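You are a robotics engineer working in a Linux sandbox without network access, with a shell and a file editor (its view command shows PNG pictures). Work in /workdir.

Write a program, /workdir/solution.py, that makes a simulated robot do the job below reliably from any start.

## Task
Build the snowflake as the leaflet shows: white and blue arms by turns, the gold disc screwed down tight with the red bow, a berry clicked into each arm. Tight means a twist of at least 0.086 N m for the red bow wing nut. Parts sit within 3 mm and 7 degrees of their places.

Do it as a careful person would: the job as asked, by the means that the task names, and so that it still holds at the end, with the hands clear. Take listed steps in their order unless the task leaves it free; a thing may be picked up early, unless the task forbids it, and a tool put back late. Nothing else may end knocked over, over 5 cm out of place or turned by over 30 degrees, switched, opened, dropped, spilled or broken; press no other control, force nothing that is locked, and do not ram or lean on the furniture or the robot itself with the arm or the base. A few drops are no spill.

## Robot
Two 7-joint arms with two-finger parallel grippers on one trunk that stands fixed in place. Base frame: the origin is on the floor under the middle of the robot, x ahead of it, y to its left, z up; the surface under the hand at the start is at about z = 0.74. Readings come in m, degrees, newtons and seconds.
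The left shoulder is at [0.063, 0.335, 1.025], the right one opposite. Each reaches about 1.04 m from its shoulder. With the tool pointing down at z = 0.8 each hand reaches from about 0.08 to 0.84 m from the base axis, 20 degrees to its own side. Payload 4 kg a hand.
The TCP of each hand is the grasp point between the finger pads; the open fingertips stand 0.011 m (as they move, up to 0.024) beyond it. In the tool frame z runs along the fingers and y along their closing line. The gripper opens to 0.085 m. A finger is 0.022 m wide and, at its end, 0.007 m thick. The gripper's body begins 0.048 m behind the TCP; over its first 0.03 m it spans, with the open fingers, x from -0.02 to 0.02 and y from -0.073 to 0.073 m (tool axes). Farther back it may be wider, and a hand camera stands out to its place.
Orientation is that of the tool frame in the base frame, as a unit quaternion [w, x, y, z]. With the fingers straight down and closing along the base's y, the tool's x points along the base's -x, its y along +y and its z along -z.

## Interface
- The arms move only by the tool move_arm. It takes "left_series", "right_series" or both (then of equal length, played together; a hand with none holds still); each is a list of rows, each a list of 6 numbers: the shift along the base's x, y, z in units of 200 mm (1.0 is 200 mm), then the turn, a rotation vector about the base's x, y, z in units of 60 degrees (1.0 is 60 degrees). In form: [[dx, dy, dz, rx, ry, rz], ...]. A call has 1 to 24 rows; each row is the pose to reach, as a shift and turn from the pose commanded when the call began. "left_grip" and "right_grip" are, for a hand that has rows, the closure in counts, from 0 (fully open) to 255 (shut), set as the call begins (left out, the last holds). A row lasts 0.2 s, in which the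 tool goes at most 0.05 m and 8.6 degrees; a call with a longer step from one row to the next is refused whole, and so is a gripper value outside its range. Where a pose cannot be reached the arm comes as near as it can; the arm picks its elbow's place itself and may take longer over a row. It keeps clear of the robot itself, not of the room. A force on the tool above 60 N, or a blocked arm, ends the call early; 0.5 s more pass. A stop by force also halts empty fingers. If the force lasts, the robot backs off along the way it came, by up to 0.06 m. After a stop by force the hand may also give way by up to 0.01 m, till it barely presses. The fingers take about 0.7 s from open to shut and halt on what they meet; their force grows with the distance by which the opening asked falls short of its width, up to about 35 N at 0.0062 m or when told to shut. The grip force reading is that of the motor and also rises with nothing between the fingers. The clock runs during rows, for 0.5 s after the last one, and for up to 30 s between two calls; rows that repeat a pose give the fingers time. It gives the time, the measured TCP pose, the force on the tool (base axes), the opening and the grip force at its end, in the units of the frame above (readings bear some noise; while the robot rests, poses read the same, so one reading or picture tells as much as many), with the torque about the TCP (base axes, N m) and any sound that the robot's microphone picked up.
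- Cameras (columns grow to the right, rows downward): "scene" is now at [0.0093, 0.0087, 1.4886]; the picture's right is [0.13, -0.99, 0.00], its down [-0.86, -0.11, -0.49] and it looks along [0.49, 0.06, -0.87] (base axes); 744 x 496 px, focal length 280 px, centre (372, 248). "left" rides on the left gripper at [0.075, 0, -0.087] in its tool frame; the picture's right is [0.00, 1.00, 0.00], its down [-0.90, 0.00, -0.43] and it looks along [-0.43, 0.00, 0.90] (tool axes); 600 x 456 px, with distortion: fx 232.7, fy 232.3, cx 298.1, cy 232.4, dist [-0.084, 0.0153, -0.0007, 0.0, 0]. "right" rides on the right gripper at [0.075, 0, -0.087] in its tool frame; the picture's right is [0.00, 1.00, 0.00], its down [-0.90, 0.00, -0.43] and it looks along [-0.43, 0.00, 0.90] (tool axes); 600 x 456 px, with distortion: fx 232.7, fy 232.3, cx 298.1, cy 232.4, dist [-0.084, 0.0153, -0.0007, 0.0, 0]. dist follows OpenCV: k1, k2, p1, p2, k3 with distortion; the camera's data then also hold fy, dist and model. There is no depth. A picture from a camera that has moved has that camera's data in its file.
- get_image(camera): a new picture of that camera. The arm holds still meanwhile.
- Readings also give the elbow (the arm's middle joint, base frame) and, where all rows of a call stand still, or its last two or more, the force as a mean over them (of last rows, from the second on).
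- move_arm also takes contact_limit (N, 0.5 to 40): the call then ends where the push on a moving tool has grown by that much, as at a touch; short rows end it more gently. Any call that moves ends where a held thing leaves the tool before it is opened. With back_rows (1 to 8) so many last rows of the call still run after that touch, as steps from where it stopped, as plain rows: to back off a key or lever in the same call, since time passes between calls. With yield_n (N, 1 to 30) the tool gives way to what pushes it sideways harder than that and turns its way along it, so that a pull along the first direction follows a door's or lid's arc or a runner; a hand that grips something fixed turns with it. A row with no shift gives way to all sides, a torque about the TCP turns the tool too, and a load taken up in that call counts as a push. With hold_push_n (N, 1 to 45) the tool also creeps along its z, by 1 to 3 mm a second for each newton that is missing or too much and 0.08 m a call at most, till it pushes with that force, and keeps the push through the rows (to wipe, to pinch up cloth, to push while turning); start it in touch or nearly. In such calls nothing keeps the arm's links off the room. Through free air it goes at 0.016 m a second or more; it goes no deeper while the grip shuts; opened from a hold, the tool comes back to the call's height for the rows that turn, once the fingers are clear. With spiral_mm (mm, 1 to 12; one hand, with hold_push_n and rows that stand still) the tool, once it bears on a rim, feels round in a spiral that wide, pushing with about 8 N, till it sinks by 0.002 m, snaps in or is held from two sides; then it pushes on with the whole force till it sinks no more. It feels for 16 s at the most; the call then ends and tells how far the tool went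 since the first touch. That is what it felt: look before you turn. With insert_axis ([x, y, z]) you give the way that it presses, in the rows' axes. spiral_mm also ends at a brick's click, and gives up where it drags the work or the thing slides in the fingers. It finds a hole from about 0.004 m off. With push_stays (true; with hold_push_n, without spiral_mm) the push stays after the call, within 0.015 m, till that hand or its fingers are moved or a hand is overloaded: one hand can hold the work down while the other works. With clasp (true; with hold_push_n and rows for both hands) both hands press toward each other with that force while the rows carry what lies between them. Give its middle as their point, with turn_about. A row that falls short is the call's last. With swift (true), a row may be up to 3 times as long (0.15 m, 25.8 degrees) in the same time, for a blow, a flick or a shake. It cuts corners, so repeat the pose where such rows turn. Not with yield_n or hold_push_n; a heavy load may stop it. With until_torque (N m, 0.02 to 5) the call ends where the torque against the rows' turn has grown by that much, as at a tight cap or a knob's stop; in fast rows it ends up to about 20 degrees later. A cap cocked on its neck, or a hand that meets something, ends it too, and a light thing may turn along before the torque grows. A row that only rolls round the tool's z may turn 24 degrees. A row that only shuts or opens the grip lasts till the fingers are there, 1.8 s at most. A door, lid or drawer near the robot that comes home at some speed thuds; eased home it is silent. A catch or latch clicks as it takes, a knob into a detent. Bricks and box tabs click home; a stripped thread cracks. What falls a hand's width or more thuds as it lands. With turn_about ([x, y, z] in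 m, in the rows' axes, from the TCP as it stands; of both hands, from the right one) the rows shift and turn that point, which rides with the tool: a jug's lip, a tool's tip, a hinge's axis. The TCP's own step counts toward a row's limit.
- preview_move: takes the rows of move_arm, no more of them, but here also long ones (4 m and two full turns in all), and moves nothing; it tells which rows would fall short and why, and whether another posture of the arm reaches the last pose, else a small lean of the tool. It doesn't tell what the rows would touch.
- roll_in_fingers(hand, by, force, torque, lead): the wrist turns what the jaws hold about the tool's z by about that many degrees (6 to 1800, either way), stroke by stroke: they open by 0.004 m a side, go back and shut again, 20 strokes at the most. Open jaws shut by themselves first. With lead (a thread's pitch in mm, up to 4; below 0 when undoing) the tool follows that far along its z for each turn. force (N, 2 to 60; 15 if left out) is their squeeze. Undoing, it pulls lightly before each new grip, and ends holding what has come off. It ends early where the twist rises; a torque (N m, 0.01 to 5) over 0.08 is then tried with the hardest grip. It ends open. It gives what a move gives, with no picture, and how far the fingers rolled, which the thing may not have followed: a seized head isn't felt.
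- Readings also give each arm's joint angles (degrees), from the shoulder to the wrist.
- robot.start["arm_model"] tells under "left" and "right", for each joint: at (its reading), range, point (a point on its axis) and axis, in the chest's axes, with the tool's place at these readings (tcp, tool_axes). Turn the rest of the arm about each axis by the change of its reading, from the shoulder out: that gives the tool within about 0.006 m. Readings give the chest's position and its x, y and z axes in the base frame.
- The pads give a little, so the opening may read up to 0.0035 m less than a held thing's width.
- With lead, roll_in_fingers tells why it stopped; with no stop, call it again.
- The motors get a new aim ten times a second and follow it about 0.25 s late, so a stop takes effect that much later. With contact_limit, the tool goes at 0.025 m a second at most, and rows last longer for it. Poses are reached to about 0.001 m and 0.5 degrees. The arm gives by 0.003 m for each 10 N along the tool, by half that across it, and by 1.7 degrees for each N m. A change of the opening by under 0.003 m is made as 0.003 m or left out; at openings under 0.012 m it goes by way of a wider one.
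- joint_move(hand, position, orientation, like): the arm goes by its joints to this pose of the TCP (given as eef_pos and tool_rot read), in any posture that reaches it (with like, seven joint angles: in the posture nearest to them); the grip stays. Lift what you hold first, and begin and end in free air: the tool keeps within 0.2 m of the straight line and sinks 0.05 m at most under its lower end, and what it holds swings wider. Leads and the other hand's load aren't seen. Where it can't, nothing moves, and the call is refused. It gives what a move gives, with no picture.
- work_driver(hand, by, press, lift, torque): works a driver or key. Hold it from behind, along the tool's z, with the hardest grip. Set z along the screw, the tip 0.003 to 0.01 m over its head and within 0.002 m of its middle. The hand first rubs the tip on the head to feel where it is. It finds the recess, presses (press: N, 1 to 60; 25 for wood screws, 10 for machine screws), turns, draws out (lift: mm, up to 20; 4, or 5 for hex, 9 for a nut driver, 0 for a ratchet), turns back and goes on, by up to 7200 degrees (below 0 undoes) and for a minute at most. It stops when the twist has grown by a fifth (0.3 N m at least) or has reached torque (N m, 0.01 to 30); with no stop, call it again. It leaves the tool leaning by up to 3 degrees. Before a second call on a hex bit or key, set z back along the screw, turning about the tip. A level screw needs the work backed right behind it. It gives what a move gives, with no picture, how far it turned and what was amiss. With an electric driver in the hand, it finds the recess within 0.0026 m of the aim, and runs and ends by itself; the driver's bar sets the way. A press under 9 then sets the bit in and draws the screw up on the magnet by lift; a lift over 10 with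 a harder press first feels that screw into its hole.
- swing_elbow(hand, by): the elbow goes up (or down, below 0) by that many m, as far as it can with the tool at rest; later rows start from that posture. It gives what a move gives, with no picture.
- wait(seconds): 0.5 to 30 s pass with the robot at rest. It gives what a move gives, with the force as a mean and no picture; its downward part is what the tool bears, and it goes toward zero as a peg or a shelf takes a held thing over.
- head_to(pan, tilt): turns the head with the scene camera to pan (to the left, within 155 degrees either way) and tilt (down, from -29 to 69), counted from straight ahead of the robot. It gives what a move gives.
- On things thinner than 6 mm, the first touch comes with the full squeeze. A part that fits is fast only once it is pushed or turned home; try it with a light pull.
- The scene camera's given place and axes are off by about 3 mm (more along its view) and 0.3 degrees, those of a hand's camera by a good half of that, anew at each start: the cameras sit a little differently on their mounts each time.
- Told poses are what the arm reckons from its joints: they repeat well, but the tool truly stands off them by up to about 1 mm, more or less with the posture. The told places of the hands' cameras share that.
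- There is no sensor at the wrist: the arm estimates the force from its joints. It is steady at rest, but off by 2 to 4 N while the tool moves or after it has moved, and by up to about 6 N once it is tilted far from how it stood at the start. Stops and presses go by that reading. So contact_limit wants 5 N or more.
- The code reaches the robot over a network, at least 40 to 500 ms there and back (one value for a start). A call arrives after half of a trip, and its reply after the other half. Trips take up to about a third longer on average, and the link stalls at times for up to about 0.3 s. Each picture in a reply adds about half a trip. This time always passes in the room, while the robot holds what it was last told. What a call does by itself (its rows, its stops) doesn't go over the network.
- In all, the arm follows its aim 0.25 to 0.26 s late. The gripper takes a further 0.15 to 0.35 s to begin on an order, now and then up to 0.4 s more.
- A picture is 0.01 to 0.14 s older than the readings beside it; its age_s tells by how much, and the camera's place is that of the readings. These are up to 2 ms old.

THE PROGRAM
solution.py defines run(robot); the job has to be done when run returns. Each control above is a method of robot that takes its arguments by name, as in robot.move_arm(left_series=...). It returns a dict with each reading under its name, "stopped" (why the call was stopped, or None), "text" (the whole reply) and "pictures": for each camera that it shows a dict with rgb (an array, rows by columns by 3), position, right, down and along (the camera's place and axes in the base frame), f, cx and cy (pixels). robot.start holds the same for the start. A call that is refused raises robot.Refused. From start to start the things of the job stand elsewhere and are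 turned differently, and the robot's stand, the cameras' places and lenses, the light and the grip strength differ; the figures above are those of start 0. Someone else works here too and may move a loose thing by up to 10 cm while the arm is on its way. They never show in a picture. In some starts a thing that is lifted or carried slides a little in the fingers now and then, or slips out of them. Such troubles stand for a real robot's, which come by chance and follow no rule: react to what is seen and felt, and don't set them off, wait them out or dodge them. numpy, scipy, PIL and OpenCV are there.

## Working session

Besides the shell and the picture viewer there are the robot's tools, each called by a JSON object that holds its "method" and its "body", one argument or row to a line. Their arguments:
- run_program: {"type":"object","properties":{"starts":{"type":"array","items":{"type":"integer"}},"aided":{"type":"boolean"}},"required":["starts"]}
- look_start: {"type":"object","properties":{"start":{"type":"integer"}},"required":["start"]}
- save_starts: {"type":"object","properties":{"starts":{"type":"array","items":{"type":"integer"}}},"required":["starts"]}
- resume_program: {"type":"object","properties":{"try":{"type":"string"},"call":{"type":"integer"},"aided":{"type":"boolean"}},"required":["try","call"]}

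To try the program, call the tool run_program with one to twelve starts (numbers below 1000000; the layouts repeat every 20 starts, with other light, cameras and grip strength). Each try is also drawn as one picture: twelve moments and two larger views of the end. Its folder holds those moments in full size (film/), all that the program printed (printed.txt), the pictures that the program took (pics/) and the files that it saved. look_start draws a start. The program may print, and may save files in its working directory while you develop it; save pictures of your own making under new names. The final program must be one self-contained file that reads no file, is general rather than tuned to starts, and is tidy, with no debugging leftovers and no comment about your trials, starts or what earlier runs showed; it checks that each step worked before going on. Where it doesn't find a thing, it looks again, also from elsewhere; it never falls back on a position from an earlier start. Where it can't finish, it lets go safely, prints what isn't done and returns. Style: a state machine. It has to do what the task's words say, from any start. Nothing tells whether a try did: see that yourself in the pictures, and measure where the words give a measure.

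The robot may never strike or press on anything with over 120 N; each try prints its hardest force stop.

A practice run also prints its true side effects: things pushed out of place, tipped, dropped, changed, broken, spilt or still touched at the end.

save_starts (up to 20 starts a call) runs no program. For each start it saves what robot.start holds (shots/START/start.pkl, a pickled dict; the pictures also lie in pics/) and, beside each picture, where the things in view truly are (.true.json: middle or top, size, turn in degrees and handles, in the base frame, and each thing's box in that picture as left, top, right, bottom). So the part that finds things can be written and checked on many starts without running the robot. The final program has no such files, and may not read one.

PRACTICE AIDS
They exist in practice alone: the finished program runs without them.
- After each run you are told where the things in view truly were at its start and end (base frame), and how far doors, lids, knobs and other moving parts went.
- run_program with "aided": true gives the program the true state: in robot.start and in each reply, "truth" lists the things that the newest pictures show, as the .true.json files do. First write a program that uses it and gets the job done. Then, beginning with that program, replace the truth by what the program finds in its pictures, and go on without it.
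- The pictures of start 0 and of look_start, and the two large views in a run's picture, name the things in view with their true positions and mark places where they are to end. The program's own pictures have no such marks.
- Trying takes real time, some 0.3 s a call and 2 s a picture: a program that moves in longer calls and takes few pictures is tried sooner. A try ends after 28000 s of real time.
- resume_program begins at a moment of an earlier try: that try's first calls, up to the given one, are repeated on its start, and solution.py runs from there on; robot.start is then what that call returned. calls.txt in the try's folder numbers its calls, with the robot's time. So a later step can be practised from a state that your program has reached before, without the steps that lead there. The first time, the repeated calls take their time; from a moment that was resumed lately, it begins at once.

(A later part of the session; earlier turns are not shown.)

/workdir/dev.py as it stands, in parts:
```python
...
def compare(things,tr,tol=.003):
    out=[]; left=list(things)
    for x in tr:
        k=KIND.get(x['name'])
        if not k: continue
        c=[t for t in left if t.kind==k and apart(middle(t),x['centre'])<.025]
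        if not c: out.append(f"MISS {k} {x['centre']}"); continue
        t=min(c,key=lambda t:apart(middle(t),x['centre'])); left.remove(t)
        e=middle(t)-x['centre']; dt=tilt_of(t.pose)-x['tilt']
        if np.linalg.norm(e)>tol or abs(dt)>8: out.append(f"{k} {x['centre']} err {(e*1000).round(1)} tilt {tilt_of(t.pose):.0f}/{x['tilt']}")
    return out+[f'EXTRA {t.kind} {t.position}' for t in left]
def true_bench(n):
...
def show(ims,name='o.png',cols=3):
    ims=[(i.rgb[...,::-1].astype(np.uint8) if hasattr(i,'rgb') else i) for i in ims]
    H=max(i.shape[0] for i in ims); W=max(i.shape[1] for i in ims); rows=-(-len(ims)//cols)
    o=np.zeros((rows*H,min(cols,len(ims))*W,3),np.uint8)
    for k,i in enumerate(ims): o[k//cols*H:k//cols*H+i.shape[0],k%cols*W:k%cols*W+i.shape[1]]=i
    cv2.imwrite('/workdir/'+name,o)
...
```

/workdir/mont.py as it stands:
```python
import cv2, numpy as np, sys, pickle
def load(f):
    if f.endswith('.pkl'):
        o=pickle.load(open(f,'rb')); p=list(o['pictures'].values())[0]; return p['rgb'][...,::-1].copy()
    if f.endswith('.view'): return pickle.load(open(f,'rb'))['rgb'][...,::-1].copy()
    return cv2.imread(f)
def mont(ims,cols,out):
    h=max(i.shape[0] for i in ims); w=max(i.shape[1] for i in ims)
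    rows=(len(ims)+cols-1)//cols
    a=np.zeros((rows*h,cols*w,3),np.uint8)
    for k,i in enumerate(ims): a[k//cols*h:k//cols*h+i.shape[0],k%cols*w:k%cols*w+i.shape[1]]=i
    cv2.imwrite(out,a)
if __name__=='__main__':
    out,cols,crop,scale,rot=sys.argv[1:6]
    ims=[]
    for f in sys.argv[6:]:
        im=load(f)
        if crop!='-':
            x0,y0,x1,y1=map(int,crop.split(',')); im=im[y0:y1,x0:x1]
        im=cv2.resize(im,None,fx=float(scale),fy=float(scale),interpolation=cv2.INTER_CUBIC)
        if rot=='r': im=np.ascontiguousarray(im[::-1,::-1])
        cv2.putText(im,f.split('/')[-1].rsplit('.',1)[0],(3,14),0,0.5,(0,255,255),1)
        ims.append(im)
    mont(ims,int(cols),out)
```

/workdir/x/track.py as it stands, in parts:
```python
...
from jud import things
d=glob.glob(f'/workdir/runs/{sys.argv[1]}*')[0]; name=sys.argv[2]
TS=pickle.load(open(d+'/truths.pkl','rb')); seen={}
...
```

{"method": "run_program", "body": {
  "starts": [200,201,202,203,204,205,206,207,208,209,210,211]
}}

```text
start 200: the program ran to its end; ended at 1234 s after 975 calls; force stops 0; side effects: none; picture: runs/051_start200/film.png
truly, at the start (base frame, m): white snowflake arm middle [0.359, 0.386, 0.749], turned 97.0 degrees; blue snowflake arm middle [0.36, 0.235, 0.758], turned -90.0 degrees; white snowflake arm middle [0.36, 0.165, 0.758], turned -90.0 degrees; blue snowflake arm middle [0.346, -0.116, 0.758], turned -147.0 degrees; white snowflake arm middle [0.359, -0.235, 0.758], turned -90.0 degrees; blue snowflake arm middle [0.318, -0.333, 0.758], turned -173.0 degrees; gold cover disc middle [0.48, -0.19, 0.756], turned -90.0 degrees; red berry peg middle [0.464, 0.376, 0.746], turned 86.0 degrees; red berry peg middle [0.502, 0.276,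 0.757], turned 70.0 degrees; red berry peg middle [0.58, 0.321, 0.746], turned -148.0 degrees; red berry peg middle [0.476, -0.054, 0.757], turned -78.0 degrees; red berry peg middle [0.416, -0.079, 0.757], turned 156.0 degrees; red berry peg middle [0.478, 0.175, 0.765], turned -90.0 degrees; red bow wing nut middle [0.501, -0.264, 0.756], turned 73.0 degrees; snowflake hub middle [0.378, 0.0, 0.769], turned -90.0 degrees; snowflake work board middle [0.388, 0.0, 0.751], turned -90.0 degrees
truly, at the end (base frame, m): white snowflake arm middle [0.342, -0.063, 0.758], turned 150.0 degrees; blue snowflake arm middle [0.306, -0.001, 0.758], turned 90.0 degrees; white snowflake arm middle [0.451, -0.001, 0.758], turned -90.0 degrees; blue snowflake arm middle [0.414, 0.061, 0.758], turned -31.0 degrees; white snowflake arm middle [0.342, 0.062, 0.758], turned 30.0 degrees; blue snowflake arm middle [0.413, -0.064, 0.758], turned -152.0 degrees; gold cover disc middle [0.379, -0.001, 0.774], turned -88.0 degrees; red berry peg middle [0.417, -0.071, 0.769], turned 27.0 degrees; red berry peg middle [0.338, -0.07, 0.77], turned 106.0 degrees; red berry peg middle [0.297, -0.001, 0.769], turned -63.0 degrees; red berry peg middle [0.338, 0.069, 0.769], turned -73.0 degrees; red berry peg middle [0.419, 0.068, 0.769], turned -142.0 degrees; red bow wing nut middle [0.378, -0.001, 0.788], turned 172.0 degrees
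pick: the right hand fell short: stopped in row 4 (right hand): the held thing left the tool; the commanded pose is now the measured one
pick: the left hand fell short: stopped in row 3 (left hand): the held thing left the tool; the commanded pose is now the measured one
pick: the left hand fell short: stopped in row 4 (left hand): the held thing left the tool; the commanded pose is now the measured one
pick: the left hand fell short: stopped in row 4 (left hand): the held thing left the tool; the commanded pose is now the measured one
approach: the left hand has no way to go
approach: the left hand has no way to go
approach: the left hand has no way to go
The snowflake is built.

start 201: the program ran to its end; ended at 1254 s after 844 calls; force stops 0; side effects: none; picture: runs/051_start201/film.png
truly, at the start (base frame, m): white snowflake arm middle [0.606, 0.245, 0.758], turned 49.0 degrees; blue snowflake arm middle [0.559, 0.135, 0.758], turned -90.0 degrees; white snowflake arm middle [0.559, 0.065, 0.758], turned -90.0 degrees; blue snowflake arm middle [0.522, -0.236, 0.758], turned -26.0 degrees; white snowflake arm middle [0.56, -0.335, 0.758], turned -90.0 degrees; blue snowflake arm middle [0.627, -0.472, 0.756], turned -142.0 degrees; gold cover disc middle [0.68, -0.29, 0.756], turned -90.0 degrees; red berry peg middle [0.645, 0.153, 0.757], turned 110.0 degrees; red berry peg middle [0.705, 0.204, 0.757], turned -63.0 degrees; red berry peg middle [0.751, 0.2, 0.746], turned -92.0 degrees; red berry peg middle [0.779, 0.141, 0.746], turned -4.0 degrees; red berry peg middle [0.678, 0.105, 0.765], turned -90.0 degrees; red berry peg middle [0.72, 0.113, 0.757], turned 162.0 degrees; red bow wing nut middle [0.646, -0.379, 0.756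], turned 149.0 degrees; snowflake hub middle [0.578, -0.1, 0.769], turned -90.0 degrees; snowflake work board middle [0.588, -0.1, 0.751], turned -90.0 degrees
truly, at the end (base frame, m): white snowflake arm middle [0.543, -0.037, 0.758], turned 29.0 degrees; blue snowflake arm middle [0.612, -0.162, 0.758], turned -152.0 degrees; white snowflake arm middle [0.541, -0.162, 0.758], turned 150.0 degrees; blue snowflake arm middle [0.505, -0.099, 0.758], turned 89.0 degrees; white snowflake arm middle [0.65, -0.101, 0.758], turned -91.0 degrees; blue snowflake arm middle [0.614, -0.038, 0.758], turned -31.0 degrees; gold cover disc middle [0.577, -0.1, 0.774], turned -91.0 degrees; red berry peg middle [0.616, -0.17, 0.769], turned -165.0 degrees; red berry peg middle [0.496, -0.098, 0.769], turned 24.0 degrees; red berry peg middle [0.537, -0.169, 0.769], turned -85.0 degrees; red berry peg middle [0.539, -0.03, 0.769], turned 163.0 degrees; red berry peg middle [0.618, -0.031, 0.769], turned -91.0 degrees; red bow wing nut middle [0.577, -0.1, 0.788], turned 151.0 degrees
The snowflake is built.

start 202: the program ran to its end; ended at 1264 s after 861 calls; force stops 0; side effects: none; picture: runs/051_start202/film.png
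truly, at the start (base frame, m): white snowflake arm middle [0.502, 0.436, 0.754], turned 161.0 degrees; blue snowflake arm middle [0.51, 0.285, 0.758], turned -90.0 degrees; white snowflake arm middle [0.51, 0.215, 0.758], turned -90.0 degrees; blue snowflake arm middle [0.448, -0.117, 0.758], turned 84.0 degrees; white snowflake arm middle [0.509, -0.185, 0.758], turned -90.0 degrees; blue snowflake arm middle [0.562, -0.315, 0.757], turned -24.0 degrees; gold cover disc middle [0.63, -0.14, 0.756], turned -90.0 degrees; red berry peg middle [0.638, 0.451, 0.746], turned -133.0 degrees; red berry peg middle [0.717, 0.339, 0.746], turned -147.0 degrees; red berry peg middle [0.693, 0.298, 0.751], turned -10.0 degrees; red berry peg middle [0.58, 0.265, 0.757], turned -96.0 degrees; red berry peg middle [0.628, 0.255, 0.765], turned -90.0 degrees; red berry peg middle [0.737, 0.301, 0.746], turned -6.0 degrees; red bow wing nut middle [0.477, -0.324, 0.752], turned -68.0 degrees; snowflake hub middle [0.528, 0.05, 0.769], turned -90.0 degrees; snowflake work board middle [0.538, 0.05, 0.751], turned -90.0 degrees
truly, at the end (base frame, m): white snowflake arm middle [0.492, 0.114, 0.758], turned 30.0 degrees; blue snowflake arm middle [0.562, -0.012, 0.758], turned -152.0 degrees; white snowflake arm middle [0.599, 0.049, 0.758], turned -91.0 degrees; blue snowflake arm middle [0.564, 0.112, 0.758], turned -31.0 degrees; white snowflake arm middle [0.491, -0.011, 0.758], turned 150.0 degrees; blue snowflake arm middle [0.455, 0.052, 0.758], turned 90.0 degrees; gold cover disc middle [0.528, 0.05, 0.774], turned -90.0 degrees; red berry peg middle [0.608, 0.049, 0.769], turned 75.0 degrees; red berry peg middle [0.488, 0.121, 0.77], turned -65.0 degrees; red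 berry peg middle [0.566, -0.02, 0.769], turned 159.0 degrees; red berry peg middle [0.447, 0.052, 0.769], turned -75.0 degrees; red berry peg middle [0.568, 0.119, 0.769], turned -88.0 degrees; red berry peg middle [0.487, -0.018, 0.769], turned -64.0 degrees; red bow wing nut middle [0.528, 0.051, 0.788], turned 115.0 degrees
The snowflake is built.

start 203: the program ran to its end; ended at 1249 s after 906 calls; force stops 0; side effects: none; picture: runs/051_start203/film.png
truly, at the start (base frame, m): white snowflake arm middle [0.41, 0.297, 0.758], turned -10.0 degrees; blue snowflake arm middle [0.359, 0.185, 0.758], turned -90.0 degrees; white snowflake arm middle [0.359, 0.115, 0.758], turned -90.0 degrees; blue snowflake arm middle [0.311, -0.183, 0.758], turned 155.0 degrees; white snowflake arm middle [0.36, -0.285, 0.758], turned -90.0 degrees; blue snowflake arm middle [0.333, -0.372, 0.758], turned -123.0 degrees; gold cover disc middle [0.46, -0.249, 0.756], turned -173.0 degrees; red berry peg middle [0.288, 0.244, 0.757], turned -150.0 degrees; red berry peg middle [0.478, 0.245, 0.765], turned -90.0 degrees; red berry peg middle [0.559, 0.248, 0.746], turned -33.0 degrees; red berry peg middle [0.513, 0.199, 0.757], turned 38.0 degrees; red berry peg middle [0.478, 0.155, 0.765], turned -90.0 degrees; red berry peg middle [0.527, 0.162, 0.757], turned -37.0 degrees; red bow wing nut middle [0.442, -0.423, 0.752], turned -150.0 degrees; snowflake leaflet middle [0.696, -0.055, 0.873], turned -103.0 degrees; snowflake hub middle [0.378, -0.05, 0.769], turned -90.0 degrees
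truly, at the end (base frame, m): white snowflake arm middle [0.45, -0.05, 0.758], turned -91.0 degrees; blue snowflake arm middle [0.306, -0.048, 0.758], turned 90.0 degrees; white snowflake arm middle [0.343, 0.014, 0.758], turned 29.0 degrees; blue snowflake arm middle [0.415, 0.013, 0.758], turned -31.0 degrees; white snowflake arm middle [0.34, -0.111, 0.758], turned 148.0 degrees; blue snowflake arm middle [0.412, -0.112, 0.758], turned -151.0 degrees; gold cover disc middle [0.377, -0.05, 0.774], turned -175.0 degrees; red berry peg middle [0.297, -0.048, 0.769], turned 66.0 degrees; red berry peg middle [0.419, 0.02, 0.769], turned -91.0 degrees; red berry peg middle [0.416, -0.119, 0.769], turned -63.0 degrees; red berry peg middle [0.338, 0.022, 0.769], turned 114.0 degrees; red berry peg middle [0.458, -0.05, 0.769], turned -91.0 degrees; red berry peg middle [0.335, -0.118, 0.769], turned 15.0 degrees; red bow wing nut middle [0.377, -0.049, 0.788], turned -20.0 degrees
pick: the right hand fell short: stopped in row 3 (right hand): the held thing left the tool; the commanded pose is now the measured one
pick: the right hand fell short: stopped in row 4 (right hand): the held thing left the tool; the commanded pose is now the measured one
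The snowflake is built.

start 204: the program ran to its end; ended at 1455 s after 855 calls; force stops 0; side effects: none; picture: runs/051_start204/film.png
truly, at the start (base frame, m): white snowflake arm middle [0.396, 0.333, 0.753], turned 119.0 degrees; blue snowflake arm middle [0.359, 0.185, 0.758], turned -90.0 degrees; white snowflake arm middle [0.36, 0.115, 0.758], turned -90.0 degrees; blue snowflake arm middle [0.304, -0.162, 0.758], turned -10.0 degrees; white snowflake arm middle [0.359, -0.285, 0.758], turned -90.0 degrees; blue snowflake arm middle [0.425, -0.387, 0.758], turned -3.0 degrees; gold cover disc middle [0.48, -0.24, 0.756], turned -90.0 degrees; red berry peg middle [0.277, 0.181, 0.757], turned 151.0 degrees; red berry peg middle [0.478, 0.245, 0.765], turned -90.0 degrees; red berry peg middle [0.552, 0.243, 0.747], turned -172.0 degrees; red berry peg middle [0.478, 0.185, 0.765], turned -90.0 degrees; red berry peg middle [0.434, 0.2, 0.757], turned 65.0 degrees; red berry peg middle [0.478, 0.125, 0.765], turned -90.0 degrees; red bow wing nut middle [0.318, -0.407, 0.756], turned -75.0 degrees; snowflake leaflet middle [0.663, -0.013, 0.873], turned -93.0 degrees; snowflake hub middle [0.378, -0.05, 0.769], turned -90.0 degrees
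truly, at the end (base frame, m): white snowflake arm middle [0.45, -0.05, 0.758], turned -90.0 degrees; blue snowflake arm middle [0.306, -0.05, 0.758], turned 90.0 degrees; white snowflake arm middle [0.342, 0.012, 0.758], turned 30.0 degrees; blue snowflake arm middle [0.414, 0.013, 0.758], turned -30.0 degrees; white snowflake arm middle [0.341, -0.112, 0.758], turned 149.0 degrees; blue snowflake arm middle [0.412, -0.113, 0.758], turned -150.0 degrees; gold cover disc middle [0.378, -0.05, 0.774], turned -91.0 degrees; red berry peg middle [0.297, -0.05, 0.77], turned -143.0 degrees; red berry peg middle [0.338, 0.019, 0.769], turned -91.0 degrees; red berry peg middle [0.337, -0.119, 0.769], turned 166.0 degrees; red berry peg middle [0.418, 0.02, 0.769], turned -85.0 degrees; red berry peg middle [0.416, -0.12, 0.77], turned -33.0 degrees; red berry peg middle [0.458, -0.05, 0.769], turned -87.0 degrees; red bow wing nut middle [0.377, -0.05, 0.788], turned -3.0 degrees
place: the arm does not sit in its slot
pick: the left hand fell short: stopped in row 4 (left hand): the held thing left the tool; the commanded pose is now the measured one
The snowflake is built.

start 205: the program ran to its end; ended at 1393 s after 904 calls; force stops 0; side effects: none; picture: runs/051_start205/film.png
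truly, at the start (base frame, m): white snowflake arm middle [0.276, 0.385, 0.758], turned -80.0 degrees; blue snowflake arm middle [0.359, 0.285, 0.758], turned -90.0 degrees; white snowflake arm middle [0.359, 0.215, 0.758], turned -90.0 degrees; blue snowflake arm middle [0.31, -0.068, 0.758], turned -54.0 degrees; white snowflake arm middle [0.36, -0.185, 0.758], turned -90.0 degrees; blue snowflake arm middle [0.279, -0.306, 0.758], turned 39.0 degrees; gold cover disc middle [0.48, -0.14, 0.756], turned -90.0 degrees; red berry peg middle [0.353, 0.431, 0.748], turned 43.0 degrees; red berry peg middle [0.53, 0.304, 0.757], turned -75.0 degrees; red berry peg middle [0.56, 0.329, 0.746], turned -162.0 degrees; red berry peg middle [0.515, 0.262, 0.757], turned 43.0 degrees; red berry peg middle [0.478, 0.255, 0.765], turned -90.0 degrees; red berry peg middle [0.478, 0.225, 0.765], turned -90.0 degrees; red bow wing nut middle [0.389, -0.318, 0.753], turned -150.0 degrees; snowflake hub middle [0.378, 0.05, 0.769], turned -90.0 degrees; snowflake work board middle [0.388, 0.05, 0.751], turned -90.0 degrees
truly, at the end (base frame, m): white snowflake arm middle [0.343, -0.011, 0.758], turned 150.0 degrees; blue snowflake arm middle [0.414, -0.012, 0.758], turned -151.0 degrees; white snowflake arm middle [0.343, 0.114, 0.758], turned 30.0 degrees; blue snowflake arm middle [0.416, 0.112, 0.758], turned -31.0 degrees; white snowflake arm middle [0.451, 0.049, 0.758], turned -92.0 degrees; blue snowflake arm middle [0.308, 0.051, 0.758], turned 90.0 degrees; gold cover disc middle [0.38, 0.05, 0.774], turned -90.0 degrees; red berry peg middle [0.418, -0.02, 0.769], turned -178.0 degrees; red berry peg middle [0.299, 0.051, 0.77], turned 116.0 degrees; red berry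 peg middle [0.339, 0.121, 0.77], turned -135.0 degrees; red berry peg middle [0.339, -0.019, 0.769], turned -55.0 degrees; red berry peg middle [0.46, 0.048, 0.769], turned -92.0 degrees; red berry peg middle [0.421, 0.119, 0.769], turned -90.0 degrees; red bow wing nut middle [0.379, 0.05, 0.788], turned 134.0 degrees
pick: the berry is not between the fingers
pick: the berry is not between the fingers
The snowflake is built.

start 206: the program ran to its end; ended at 1069 s after 815 calls; force stops 0; side effects: none; picture: runs/051_start206/film.png
truly, at the start (base frame, m): white snowflake arm middle [0.492, 0.205, 0.758], turned 27.0 degrees; blue snowflake arm middle [0.459, 0.085, 0.758], turned -90.0 degrees; white snowflake arm middle [0.459, 0.015, 0.758], turned -90.0 degrees; blue snowflake arm middle [0.477, -0.283, 0.758], turned -84.0 degrees; white snowflake arm middle [0.46, -0.385, 0.758], turned -90.0 degrees; blue snowflake arm middle [0.364, -0.472, 0.758], turned 8.0 degrees; gold cover disc middle [0.58, -0.34, 0.756], turned -90.0 degrees; red berry peg middle [0.403, 0.196, 0.757], turned -158.0 degrees; red berry peg middle [0.666, 0.145, 0.746], turned 104.0 degrees; red berry peg middle [0.606, 0.139, 0.757], turned -139.0 degrees; red berry peg middle [0.578, 0.085, 0.765], turned -90.0 degrees; red berry peg middle [0.544, 0.085, 0.757], turned -176.0 degrees; red berry peg middle [0.481, -0.23, 0.757], turned -171.0 degrees; red bow wing nut middle [0.474, -0.46, 0.756], turned 129.0 degrees; snowflake hub middle [0.478, -0.15, 0.769], turned -90.0 degrees; snowflake work board middle [0.488, -0.15, 0.751], turned -90.0 degrees
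truly, at the end (base frame, m): white snowflake arm middle [0.442, -0.088, 0.758], turned 30.0 degrees; blue snowflake arm middle [0.515, -0.211, 0.758], turned -149.0 degrees; white snowflake arm middle [0.551, -0.149, 0.758], turned -89.0 degrees; blue snowflake arm middle [0.514, -0.087, 0.758], turned -30.0 degrees; white snowflake arm middle [0.443, -0.212, 0.758], turned 150.0 degrees; blue snowflake arm middle [0.407, -0.149, 0.758], turned 90.0 degrees; gold cover disc middle [0.479, -0.15, 0.774], turned -87.0 degrees; red berry peg middle [0.518, -0.08, 0.769], turned 5.0 degrees; red berry peg middle [0.52, -0.218, 0.77], turned 168.0 degrees; red berry peg middle [0.398, -0.149, 0.77], turned 44.0 degrees; red berry peg middle [0.56, -0.149, 0.769], turned -90.0 degrees; red berry peg middle [0.438, -0.219, 0.769], turned 49.0 degrees; red berry peg middle [0.438, -0.08, 0.769], turned -157.0 degrees; red bow wing nut middle [0.479, -0.149, 0.788], turned -35.0 degrees; snowflake hub middle [0.479, -0.149, 0.769], turned -90.0 degrees; snowflake work board middle [0.488, -0.149, 0.751], turned -90.0 degrees
The snowflake is built.

start 207: the program ran to its end; ended at 1075 s after 783 calls; force stops 0; side effects: none; picture: runs/051_start207/film.png
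truly, at the start (base frame, m): white snowflake arm middle [0.53, 0.337, 0.754], turned -170.0 degrees; blue snowflake arm middle [0.493, 0.197, 0.758], turned 115.0 degrees; white snowflake arm middle [0.46, 0.115, 0.758], turned -90.0 degrees; blue snowflake arm middle [0.475, -0.184, 0.758], turned 105.0 degrees; white snowflake arm middle [0.459, -0.285, 0.758], turned -90.0 degrees; blue snowflake arm middle [0.51, -0.388, 0.758], turned 8.0 degrees; gold cover disc middle [0.58, -0.24, 0.756], turned -90.0 degrees; red berry peg middle [0.389, 0.149, 0.757], turned 171.0 degrees; red berry peg middle [0.649, 0.252, 0.746], turned 152.0 degrees; red berry peg middle [0.619, 0.223, 0.757], turned 151.0 degrees; red berry peg middle [0.669, 0.182, 0.746], turned -60.0 degrees; red berry peg middle [0.62, 0.175, 0.757], turned -90.0 degrees; red berry peg middle [0.578, 0.125, 0.765], turned -90.0 degrees; red bow wing nut middle [0.395, -0.362, 0.756], turned -5.0 degrees; snowflake hub middle [0.478, -0.05, 0.769], turned -90.0 degrees; snowflake work board middle [0.488, -0.05, 0.751], turned -90.0 degrees
truly, at the end (base frame, m): white snowflake arm middle [0.442, 0.014, 0.758], turned 30.0 degrees; blue snowflake arm middle [0.514, 0.012, 0.758], turned -30.0 degrees; white snowflake arm middle [0.55, -0.051, 0.758], turned -91.0 degrees; blue snowflake arm middle [0.406, -0.048, 0.758], turned 89.0 degrees; white snowflake arm middle [0.439, -0.112, 0.758], turned 148.0 degrees; blue snowflake arm middle [0.512, -0.113, 0.758], turned -151.0 degrees; gold cover disc middle [0.478, -0.05, 0.774], turned -90.0 degrees; red berry peg middle [0.438, 0.021, 0.769], turned 102.0 degrees; red berry peg middle [0.516, -0.12, 0.769], turned -81.0 degrees; red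 berry peg middle [0.398, -0.048, 0.769], turned 39.0 degrees; red berry peg middle [0.519, 0.019, 0.769], turned -145.0 degrees; red berry peg middle [0.435, -0.119, 0.769], turned -105.0 degrees; red berry peg middle [0.559, -0.052, 0.769], turned -91.0 degrees; red bow wing nut middle [0.478, -0.05, 0.788], turned 5.0 degrees
place: the left hand fell short: stopped in row 17 (left hand): the held thing left the tool; the commanded pose is now the measured one
The snowflake is built.

start 208: the program ran to its end; ended at 973 s after 784 calls; force stops 0; side effects: none; picture: runs/051_start208/film.png
truly, at the start (base frame, m): white snowflake arm middle [0.555, 0.319, 0.757], turned -20.0 degrees; blue snowflake arm middle [0.509, 0.185, 0.758], turned -90.0 degrees; white snowflake arm middle [0.509, 0.115, 0.758], turned -90.0 degrees; blue snowflake arm middle [0.446, -0.168, 0.758], turned -127.0 degrees; white snowflake arm middle [0.482, -0.285, 0.758], turned 150.0 degrees; blue snowflake arm middle [0.444, -0.418, 0.756], turned -6.0 degrees; gold cover disc middle [0.63, -0.24, 0.756], turned -90.0 degrees; red berry peg middle [0.433, 0.275, 0.757], turned -3.0 degrees; red berry peg middle [0.668, 0.227, 0.757], turned -53.0 degrees; red berry peg middle [0.628, 0.215, 0.765], turned -90.0 degrees; red berry peg middle [0.658, 0.162, 0.757], turned -161.0 degrees; red berry peg middle [0.628, 0.155, 0.765], turned -90.0 degrees; red berry peg middle [0.628, 0.125, 0.765], turned -90.0 degrees; red bow wing nut middle [0.618, -0.311, 0.756], turned -136.0 degrees; snowflake hub middle [0.528, -0.05, 0.769], turned -90.0 degrees; snowflake work board middle [0.538, -0.05, 0.751], turned -90.0 degrees
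truly, at the end (base frame, m): white snowflake arm middle [0.6, -0.052, 0.758], turned -92.0 degrees; blue snowflake arm middle [0.566, 0.013, 0.758], turned -31.0 degrees; white snowflake arm middle [0.491, -0.111, 0.758], turned 149.0 degrees; blue snowflake arm middle [0.456, -0.047, 0.758], turned 88.0 degrees; white snowflake arm middle [0.494, 0.014, 0.758], turned 29.0 degrees; blue snowflake arm middle [0.563, -0.113, 0.758], turned -151.0 degrees; gold cover disc middle [0.529, -0.05, 0.774], turned -87.0 degrees; red berry peg middle [0.567, -0.121, 0.769], turned 154.0 degrees; red berry peg middle [0.487, -0.118, 0.769], turned 175.0 degrees; red berry peg middle [0.57, 0.02, 0.769], turned -89.0 degrees; red berry peg middle [0.609, -0.052, 0.77], turned -75.0 degrees; red berry peg middle [0.448, -0.047, 0.769], turned -90.0 degrees; red berry peg middle [0.49, 0.022, 0.769], turned -87.0 degrees; red bow wing nut middle [0.528, -0.05, 0.788], turned -36.0 degrees
The snowflake is built.

start 209: the program ran to its end; ended at 1040 s after 799 calls; force stops 0; side effects: none; picture: runs/051_start209/film.png
truly, at the start (base frame, m): white snowflake arm middle [0.316, 0.39, 0.753], turned -169.0 degrees; blue snowflake arm middle [0.359, 0.235, 0.758], turned -90.0 degrees; white snowflake arm middle [0.36, 0.165, 0.758], turned -90.0 degrees; blue snowflake arm middle [0.341, -0.15, 0.758], turned 128.0 degrees; white snowflake arm middle [0.359, -0.235, 0.758], turned -90.0 degrees; blue snowflake arm middle [0.448, -0.36, 0.758], turned 68.0 degrees; gold cover disc middle [0.468, -0.191, 0.756], turned 119.0 degrees; red berry peg middle [0.263, 0.116, 0.757], turned 44.0 degrees; red berry peg middle [0.478, 0.295, 0.765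], turned -90.0 degrees; red berry peg middle [0.478, 0.265, 0.765], turned -90.0 degrees; red berry peg middle [0.48, -0.054, 0.757], turned -100.0 degrees; red berry peg middle [0.518, 0.243, 0.757], turned 9.0 degrees; red berry peg middle [0.435, 0.241, 0.757], turned 64.0 degrees; red bow wing nut middle [0.278, -0.31, 0.756], turned -66.0 degrees; snowflake leaflet middle [0.663, 0.032, 0.873], turned -90.0 degrees; snowflake hub middle [0.378, 0.0, 0.769], turned -90.0 degrees
truly, at the end (base frame, m): white snowflake arm middle [0.343, 0.062, 0.758], turned 29.0 degrees; blue snowflake arm middle [0.306, 0.0, 0.758], turned 91.0 degrees; white snowflake arm middle [0.45, 0.0, 0.758], turned -90.0 degrees; blue snowflake arm middle [0.416, 0.062, 0.758], turned -32.0 degrees; white snowflake arm middle [0.341, -0.062, 0.758], turned 149.0 degrees; blue snowflake arm middle [0.413, -0.062, 0.758], turned -151.0 degrees; gold cover disc middle [0.377, -0.001, 0.774], turned 120.0 degrees; red berry peg middle [0.337, -0.07, 0.769], turned -167.0 degrees; red berry peg middle [0.42, 0.069, 0.769], turned -94.0 degrees; red berry peg middle [0.459, 0.0, 0.769], turned -89.0 degrees; red berry peg middle [0.339, 0.07, 0.769], turned 116.0 degrees; red berry peg middle [0.418, -0.069, 0.769], turned 175.0 degrees; red berry peg middle [0.298, 0.0, 0.769], turned -33.0 degrees; red bow wing nut middle [0.378, 0.0, 0.788], turned -100.0 degrees
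pick: the fingers met something on the way to the white arm
The snowflake is built.

start 210: the program ran to its end; ended at 1082 s after 842 calls; force stops 0; side effects: none; picture: runs/051_start210/film.png
truly, at the start (base frame, m): white snowflake arm middle [0.322, 0.278, 0.758], turned 4.0 degrees; blue snowflake arm middle [0.453, 0.184, 0.758], turned -81.0 degrees; white snowflake arm middle [0.41, 0.115, 0.758], turned -90.0 degrees; blue snowflake arm middle [0.372, -0.171, 0.758], turned 176.0 degrees; white snowflake arm middle [0.341, -0.288, 0.758], turned 83.0 degrees; blue snowflake arm middle [0.483, -0.33, 0.758], turned 98.0 degrees; gold cover disc middle [0.53, -0.24, 0.756], turned -90.0 degrees; red berry peg middle [0.562, 0.334, 0.746], turned -176.0 degrees; red berry peg middle [0.605, 0.247, 0.747], turned 69.0 degrees; red berry peg middle [0.565, 0.246, 0.757], turned -60.0 degrees; red berry peg middle [0.579, 0.184, 0.757], turned -94.0 degrees; red berry peg middle [0.513, -0.11, 0.757], turned 45.0 degrees; red berry peg middle [0.528, 0.125, 0.765], turned -90.0 degrees; red bow wing nut middle [0.54, -0.424, 0.752], turned -74.0 degrees; snowflake hub middle [0.428, -0.05, 0.769], turned -90.0 degrees; snowflake work board middle [0.438, -0.05, 0.751], turned -90.0 degrees
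truly, at the end (base frame, m): white snowflake arm middle [0.39, -0.112, 0.758], turned 149.0 degrees; blue snowflake arm middle [0.463, -0.112, 0.758], turned -151.0 degrees; white snowflake arm middle [0.391, 0.014, 0.758], turned 30.0 degrees; blue snowflake arm middle [0.464, 0.013, 0.758], turned -30.0 degrees; white snowflake arm middle [0.501, -0.051, 0.758], turned -91.0 degrees; blue snowflake arm middle [0.355, -0.048, 0.758], turned 90.0 degrees; gold cover disc middle [0.428, -0.05, 0.774], turned -90.0 degrees; red berry peg middle [0.387, 0.021, 0.769], turned 178.0 degrees; red berry peg middle [0.385, -0.119, 0.769], turned 125.0 degrees; red berry peg middle [0.347, -0.048, 0.769], turned 46.0 degrees; red berry peg middle [0.467, -0.12, 0.769], turned 145.0 degrees; red berry peg middle [0.468, 0.02, 0.769], turned -124.0 degrees; red bow wing nut middle [0.427, -0.049, 0.788], turned -41.0 degrees
The snowflake is built.

start 211: the program ran to its end; ended at 1310 s after 983 calls; force stops 0; side effects: none; picture: runs/051_start211/film.png
truly, at the start (base frame, m): white snowflake arm middle [0.455, 0.196, 0.758], turned 161.0 degrees; blue snowflake arm middle [0.509, 0.085, 0.758], turned -90.0 degrees; white snowflake arm middle [0.51, 0.015, 0.758], turned -90.0 degrees; blue snowflake arm middle [0.492, -0.263, 0.758], turned -36.0 degrees; white snowflake arm middle [0.509, -0.385, 0.758], turned -90.0 degrees; blue snowflake arm middle [0.609, -0.454, 0.758], turned -158.0 degrees; gold cover disc middle [0.63, -0.34, 0.756], turned -90.0 degrees; red berry peg middle [0.572, 0.15, 0.757], turned -13.0 degrees; red berry peg middle [0.664, 0.134, 0.757], turned 86.0 degrees; red berry peg middle [0.728, 0.119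, 0.746], turned -38.0 degrees; red berry peg middle [0.615, -0.196, 0.757], turned 100.0 degrees; red berry peg middle [0.715, 0.094, 0.746], turned 12.0 degrees; red berry peg middle [0.663, 0.078, 0.757], turned -166.0 degrees; red bow wing nut middle [0.471, -0.527, 0.747], turned 177.0 degrees; snowflake hub middle [0.528, -0.15, 0.769], turned -90.0 degrees; snowflake work board middle [0.538, -0.15, 0.751], turned -90.0 degrees
truly, at the end (base frame, m): white snowflake arm middle [0.493, -0.088, 0.758], turned 30.0 degrees; blue snowflake arm middle [0.564, -0.214, 0.758], turned -151.0 degrees; white snowflake arm middle [0.492, -0.212, 0.758], turned 149.0 degrees; blue snowflake arm middle [0.456, -0.149, 0.758], turned 89.0 degrees; white snowflake arm middle [0.6, -0.152, 0.758], turned -92.0 degrees; blue snowflake arm middle [0.566, -0.088, 0.758], turned -31.0 degrees; gold cover disc middle [0.529, -0.151, 0.774], turned -90.0 degrees; red berry peg middle [0.571, -0.081, 0.769], turned -86.0 degrees; red berry peg middle [0.488, -0.219, 0.769], turned -107.0 degrees; red berry peg middle [0.609, -0.152, 0.769], turned -167.0 degrees; red berry peg middle [0.489, -0.08, 0.769], turned 176.0 degrees; red berry peg middle [0.568, -0.221, 0.769], turned 86.0 degrees; red berry peg middle [0.448, -0.149, 0.769], turned -167.0 degrees; red bow wing nut middle [0.529, -0.15, 0.788], turned 144.0 degrees; snowflake hub middle [0.529, -0.15, 0.769], turned -91.0 degrees; snowflake work board middle [0.538, -0.15, 0.751], turned -90.0 degrees
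The snowflake is built.
```

```bash
cd /workdir && cp solution.py old/solution_051.py; cat x/end.py; ls runs/051_start200; ls runs/051_start200/pics | tail -3; grep -n "swing\|joint_move" runs/051_start200/calls.txt; cat runs/051_start200/printed.txt | cut -c1-120
```

```text
from dev import *
import sys
ims=[]
for run in sys.argv[1:]:
    d=glob.glob(f'runs/{run}*')[0]
    f=[f for f in sorted(glob.glob(d+'/pics/*.png'),key=lambda f:int(f.split('/')[-1].split('_')[0])) if 'scene' not in f][-1]
    im=cv2.imread(f)[20:340,130:470].copy(); cv2.putText(im,run,(4,14),0,.5,(0,255,0),1); ims.append(im)
show(ims,cols=4)
calls.txt
film
film.png
pics
printed.txt
solution.py
990_right.png
999_right.json
999_right.png
571:571 733.5 s swing_elbow
616:616 791.1 s swing_elbow
844:844 1080.9 s joint_move
855:855 1085.5 s joint_move
866:866 1089.8 s joint_move
913:913 1153.4 s swing_elbow
938:938 1183.6 s swing_elbow
pick: the right hand fell short: stopped in row 4 (right hand): the held thing left the tool; the commanded pose is now 
pick: the left hand fell short: stopped in row 3 (left hand): the held thing left the tool; the commanded pose is now th
pick: the left hand fell short: stopped in row 4 (left hand): the held thing left the tool; the commanded pose is now th
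pick: the left hand fell short: stopped in row 4 (left hand): the held thing left the tool; the commanded pose is now th
approach: the left hand has no way to go
approach: the left hand has no way to go
approach: the left hand has no way to go
The snowflake is built.
```

```bash
cd /workdir && ./py x/end.py 051_start20{0,1,2,3,4,5,6,7,8,9} 051_start21{0,1}; sed -n 825,880p runs/051_start200/calls.txt | tr '\n' ';'; ls runs/051_start200/pics | sort -n | awk -F_ '$1>800 && $1<910' | grep png | tr '\n' ' '
```

```text
825 1062.3 s get_image;826 1064.0 s move_arm;827 1064.0 s get_image;828 1064.5 s preview_move;829 1067.3 s move_arm;830 1067.4 s get_image;831 1070.0 s move_arm;832 1071.0 s move_arm;833 1072.2 s move_arm;834 1073.6 s move_arm;835 1073.7 s get_image;836 1074.8 s preview_move;837 1074.9 s preview_move;838 1075.0 s preview_move;839 1075.0 s preview_move;840 1075.2 s preview_move;841 1075.2 s preview_move;842 1075.4 s preview_move;843 1079.2 s move_arm;844 1080.9 s joint_move;845 1081.1 s preview_move;846 1081.2 s preview_move;847 1081.3 s preview_move;848 1081.4 s preview_move;849 1082.2 s move_arm;850 1082.3 s get_image;851 1084.4 s preview_move;852 1084.5 s preview_move;853 1084.6 s preview_move;854 1084.7 s preview_move;855 1085.5 s joint_move;856 1085.7 s preview_move;857 1085.8 s preview_move;858 1085.9 s preview_move;859 1085.9 s preview_move;860 1086.7 s move_arm;861 1086.8 s get_image;862 1088.7 s preview_move;863 1088.8 s preview_move;864 1088.9 s preview_move;865 1089.0 s preview_move;866 1089.8 s joint_move;867 1090.0 s preview_move;868 1090.1 s preview_move;869 1090.2 s preview_move;870 1090.3 s preview_move;871 1091.0 s move_arm;872 1091.1 s get_image;873 1094.5 s preview_move;874 1100.2 s move_arm;875 1100.2 s get_image;876 1101.8 s preview_move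;877 1104.7 s move_arm;878 1104.8 s get_image;879 1106.5 s preview_move;880 1109.6 s move_arm;809_left.png 812_left.png 815_left.png 819_left.png 821_left.png 823_left.png 827_left.png 832_left.png 835_left.png 838_left.png 845_left.png 847_left.png 849_left.png 853_left.png 855_left.png 857_left.png 859_left.png 867_left.png 872_left.png 875_left.png 879_left.png 881_left.png 883_left.png 886_left.png 891_left.png 906_left.png 
```

View /workdir/o.png

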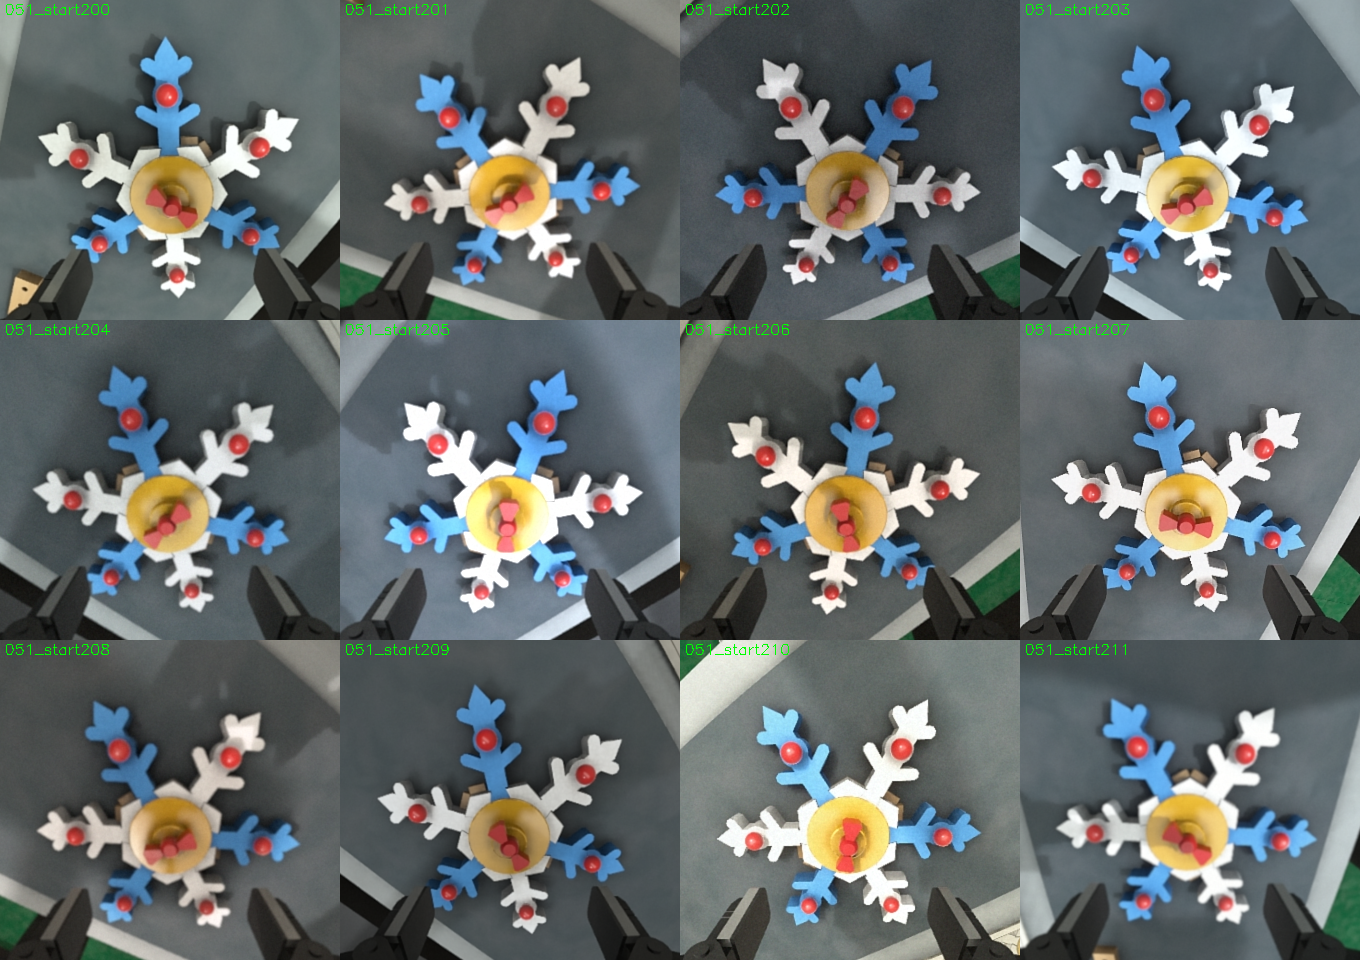

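```bash
cd /workdir && cat > x/q21.py <<'E'
import sys; sys.path.insert(0,'/workdir')
from dev import *
d=glob.glob(f'/workdir/runs/{sys.argv[1]}*')[0]; a,b=int(sys.argv[2]),int(sys.argv[3]); ims=[]
for f in sorted(glob.glob(d+'/pics/*.png'),key=lambda f:int(f.split('/')[-1].split('_')[0])):
    n=int(f.split('/')[-1].split('_')[0])
    if a<=n<=b and 'scene' not in f:
        p=json.load(open(f[:-4]+'.json'))
        im=cv2.resize(cv2.imread(f),(330,251)); cv2.putText(im,f.split('/')[-1][:-4]+str((np.array(p['position'])*1e3).round().astype(int)),(4,14),0,.45,(0,255,0),1); ims.append(im)
show(ims[:20],cols=5)
E
./py x/q21.py 051_start200 809 912
```

```text
(no output)
```

View /workdir/o.png

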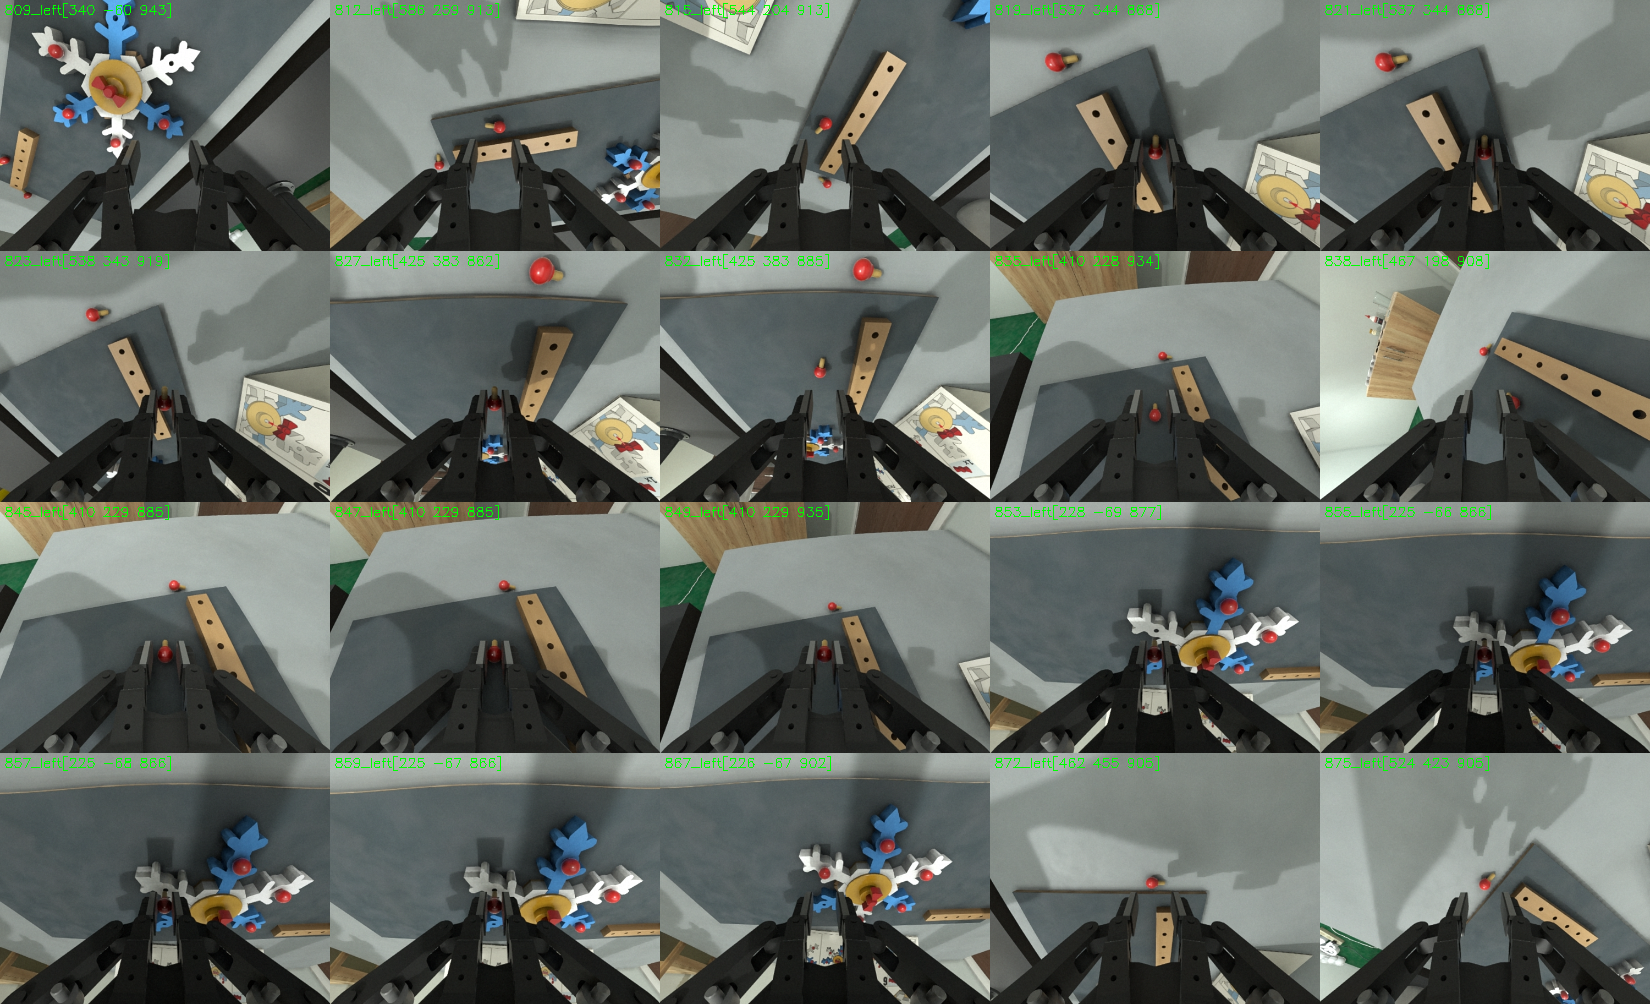

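```bash
cd /workdir && ./py x/q21.py 051_start200 872 960
```

```text
(no output)
```

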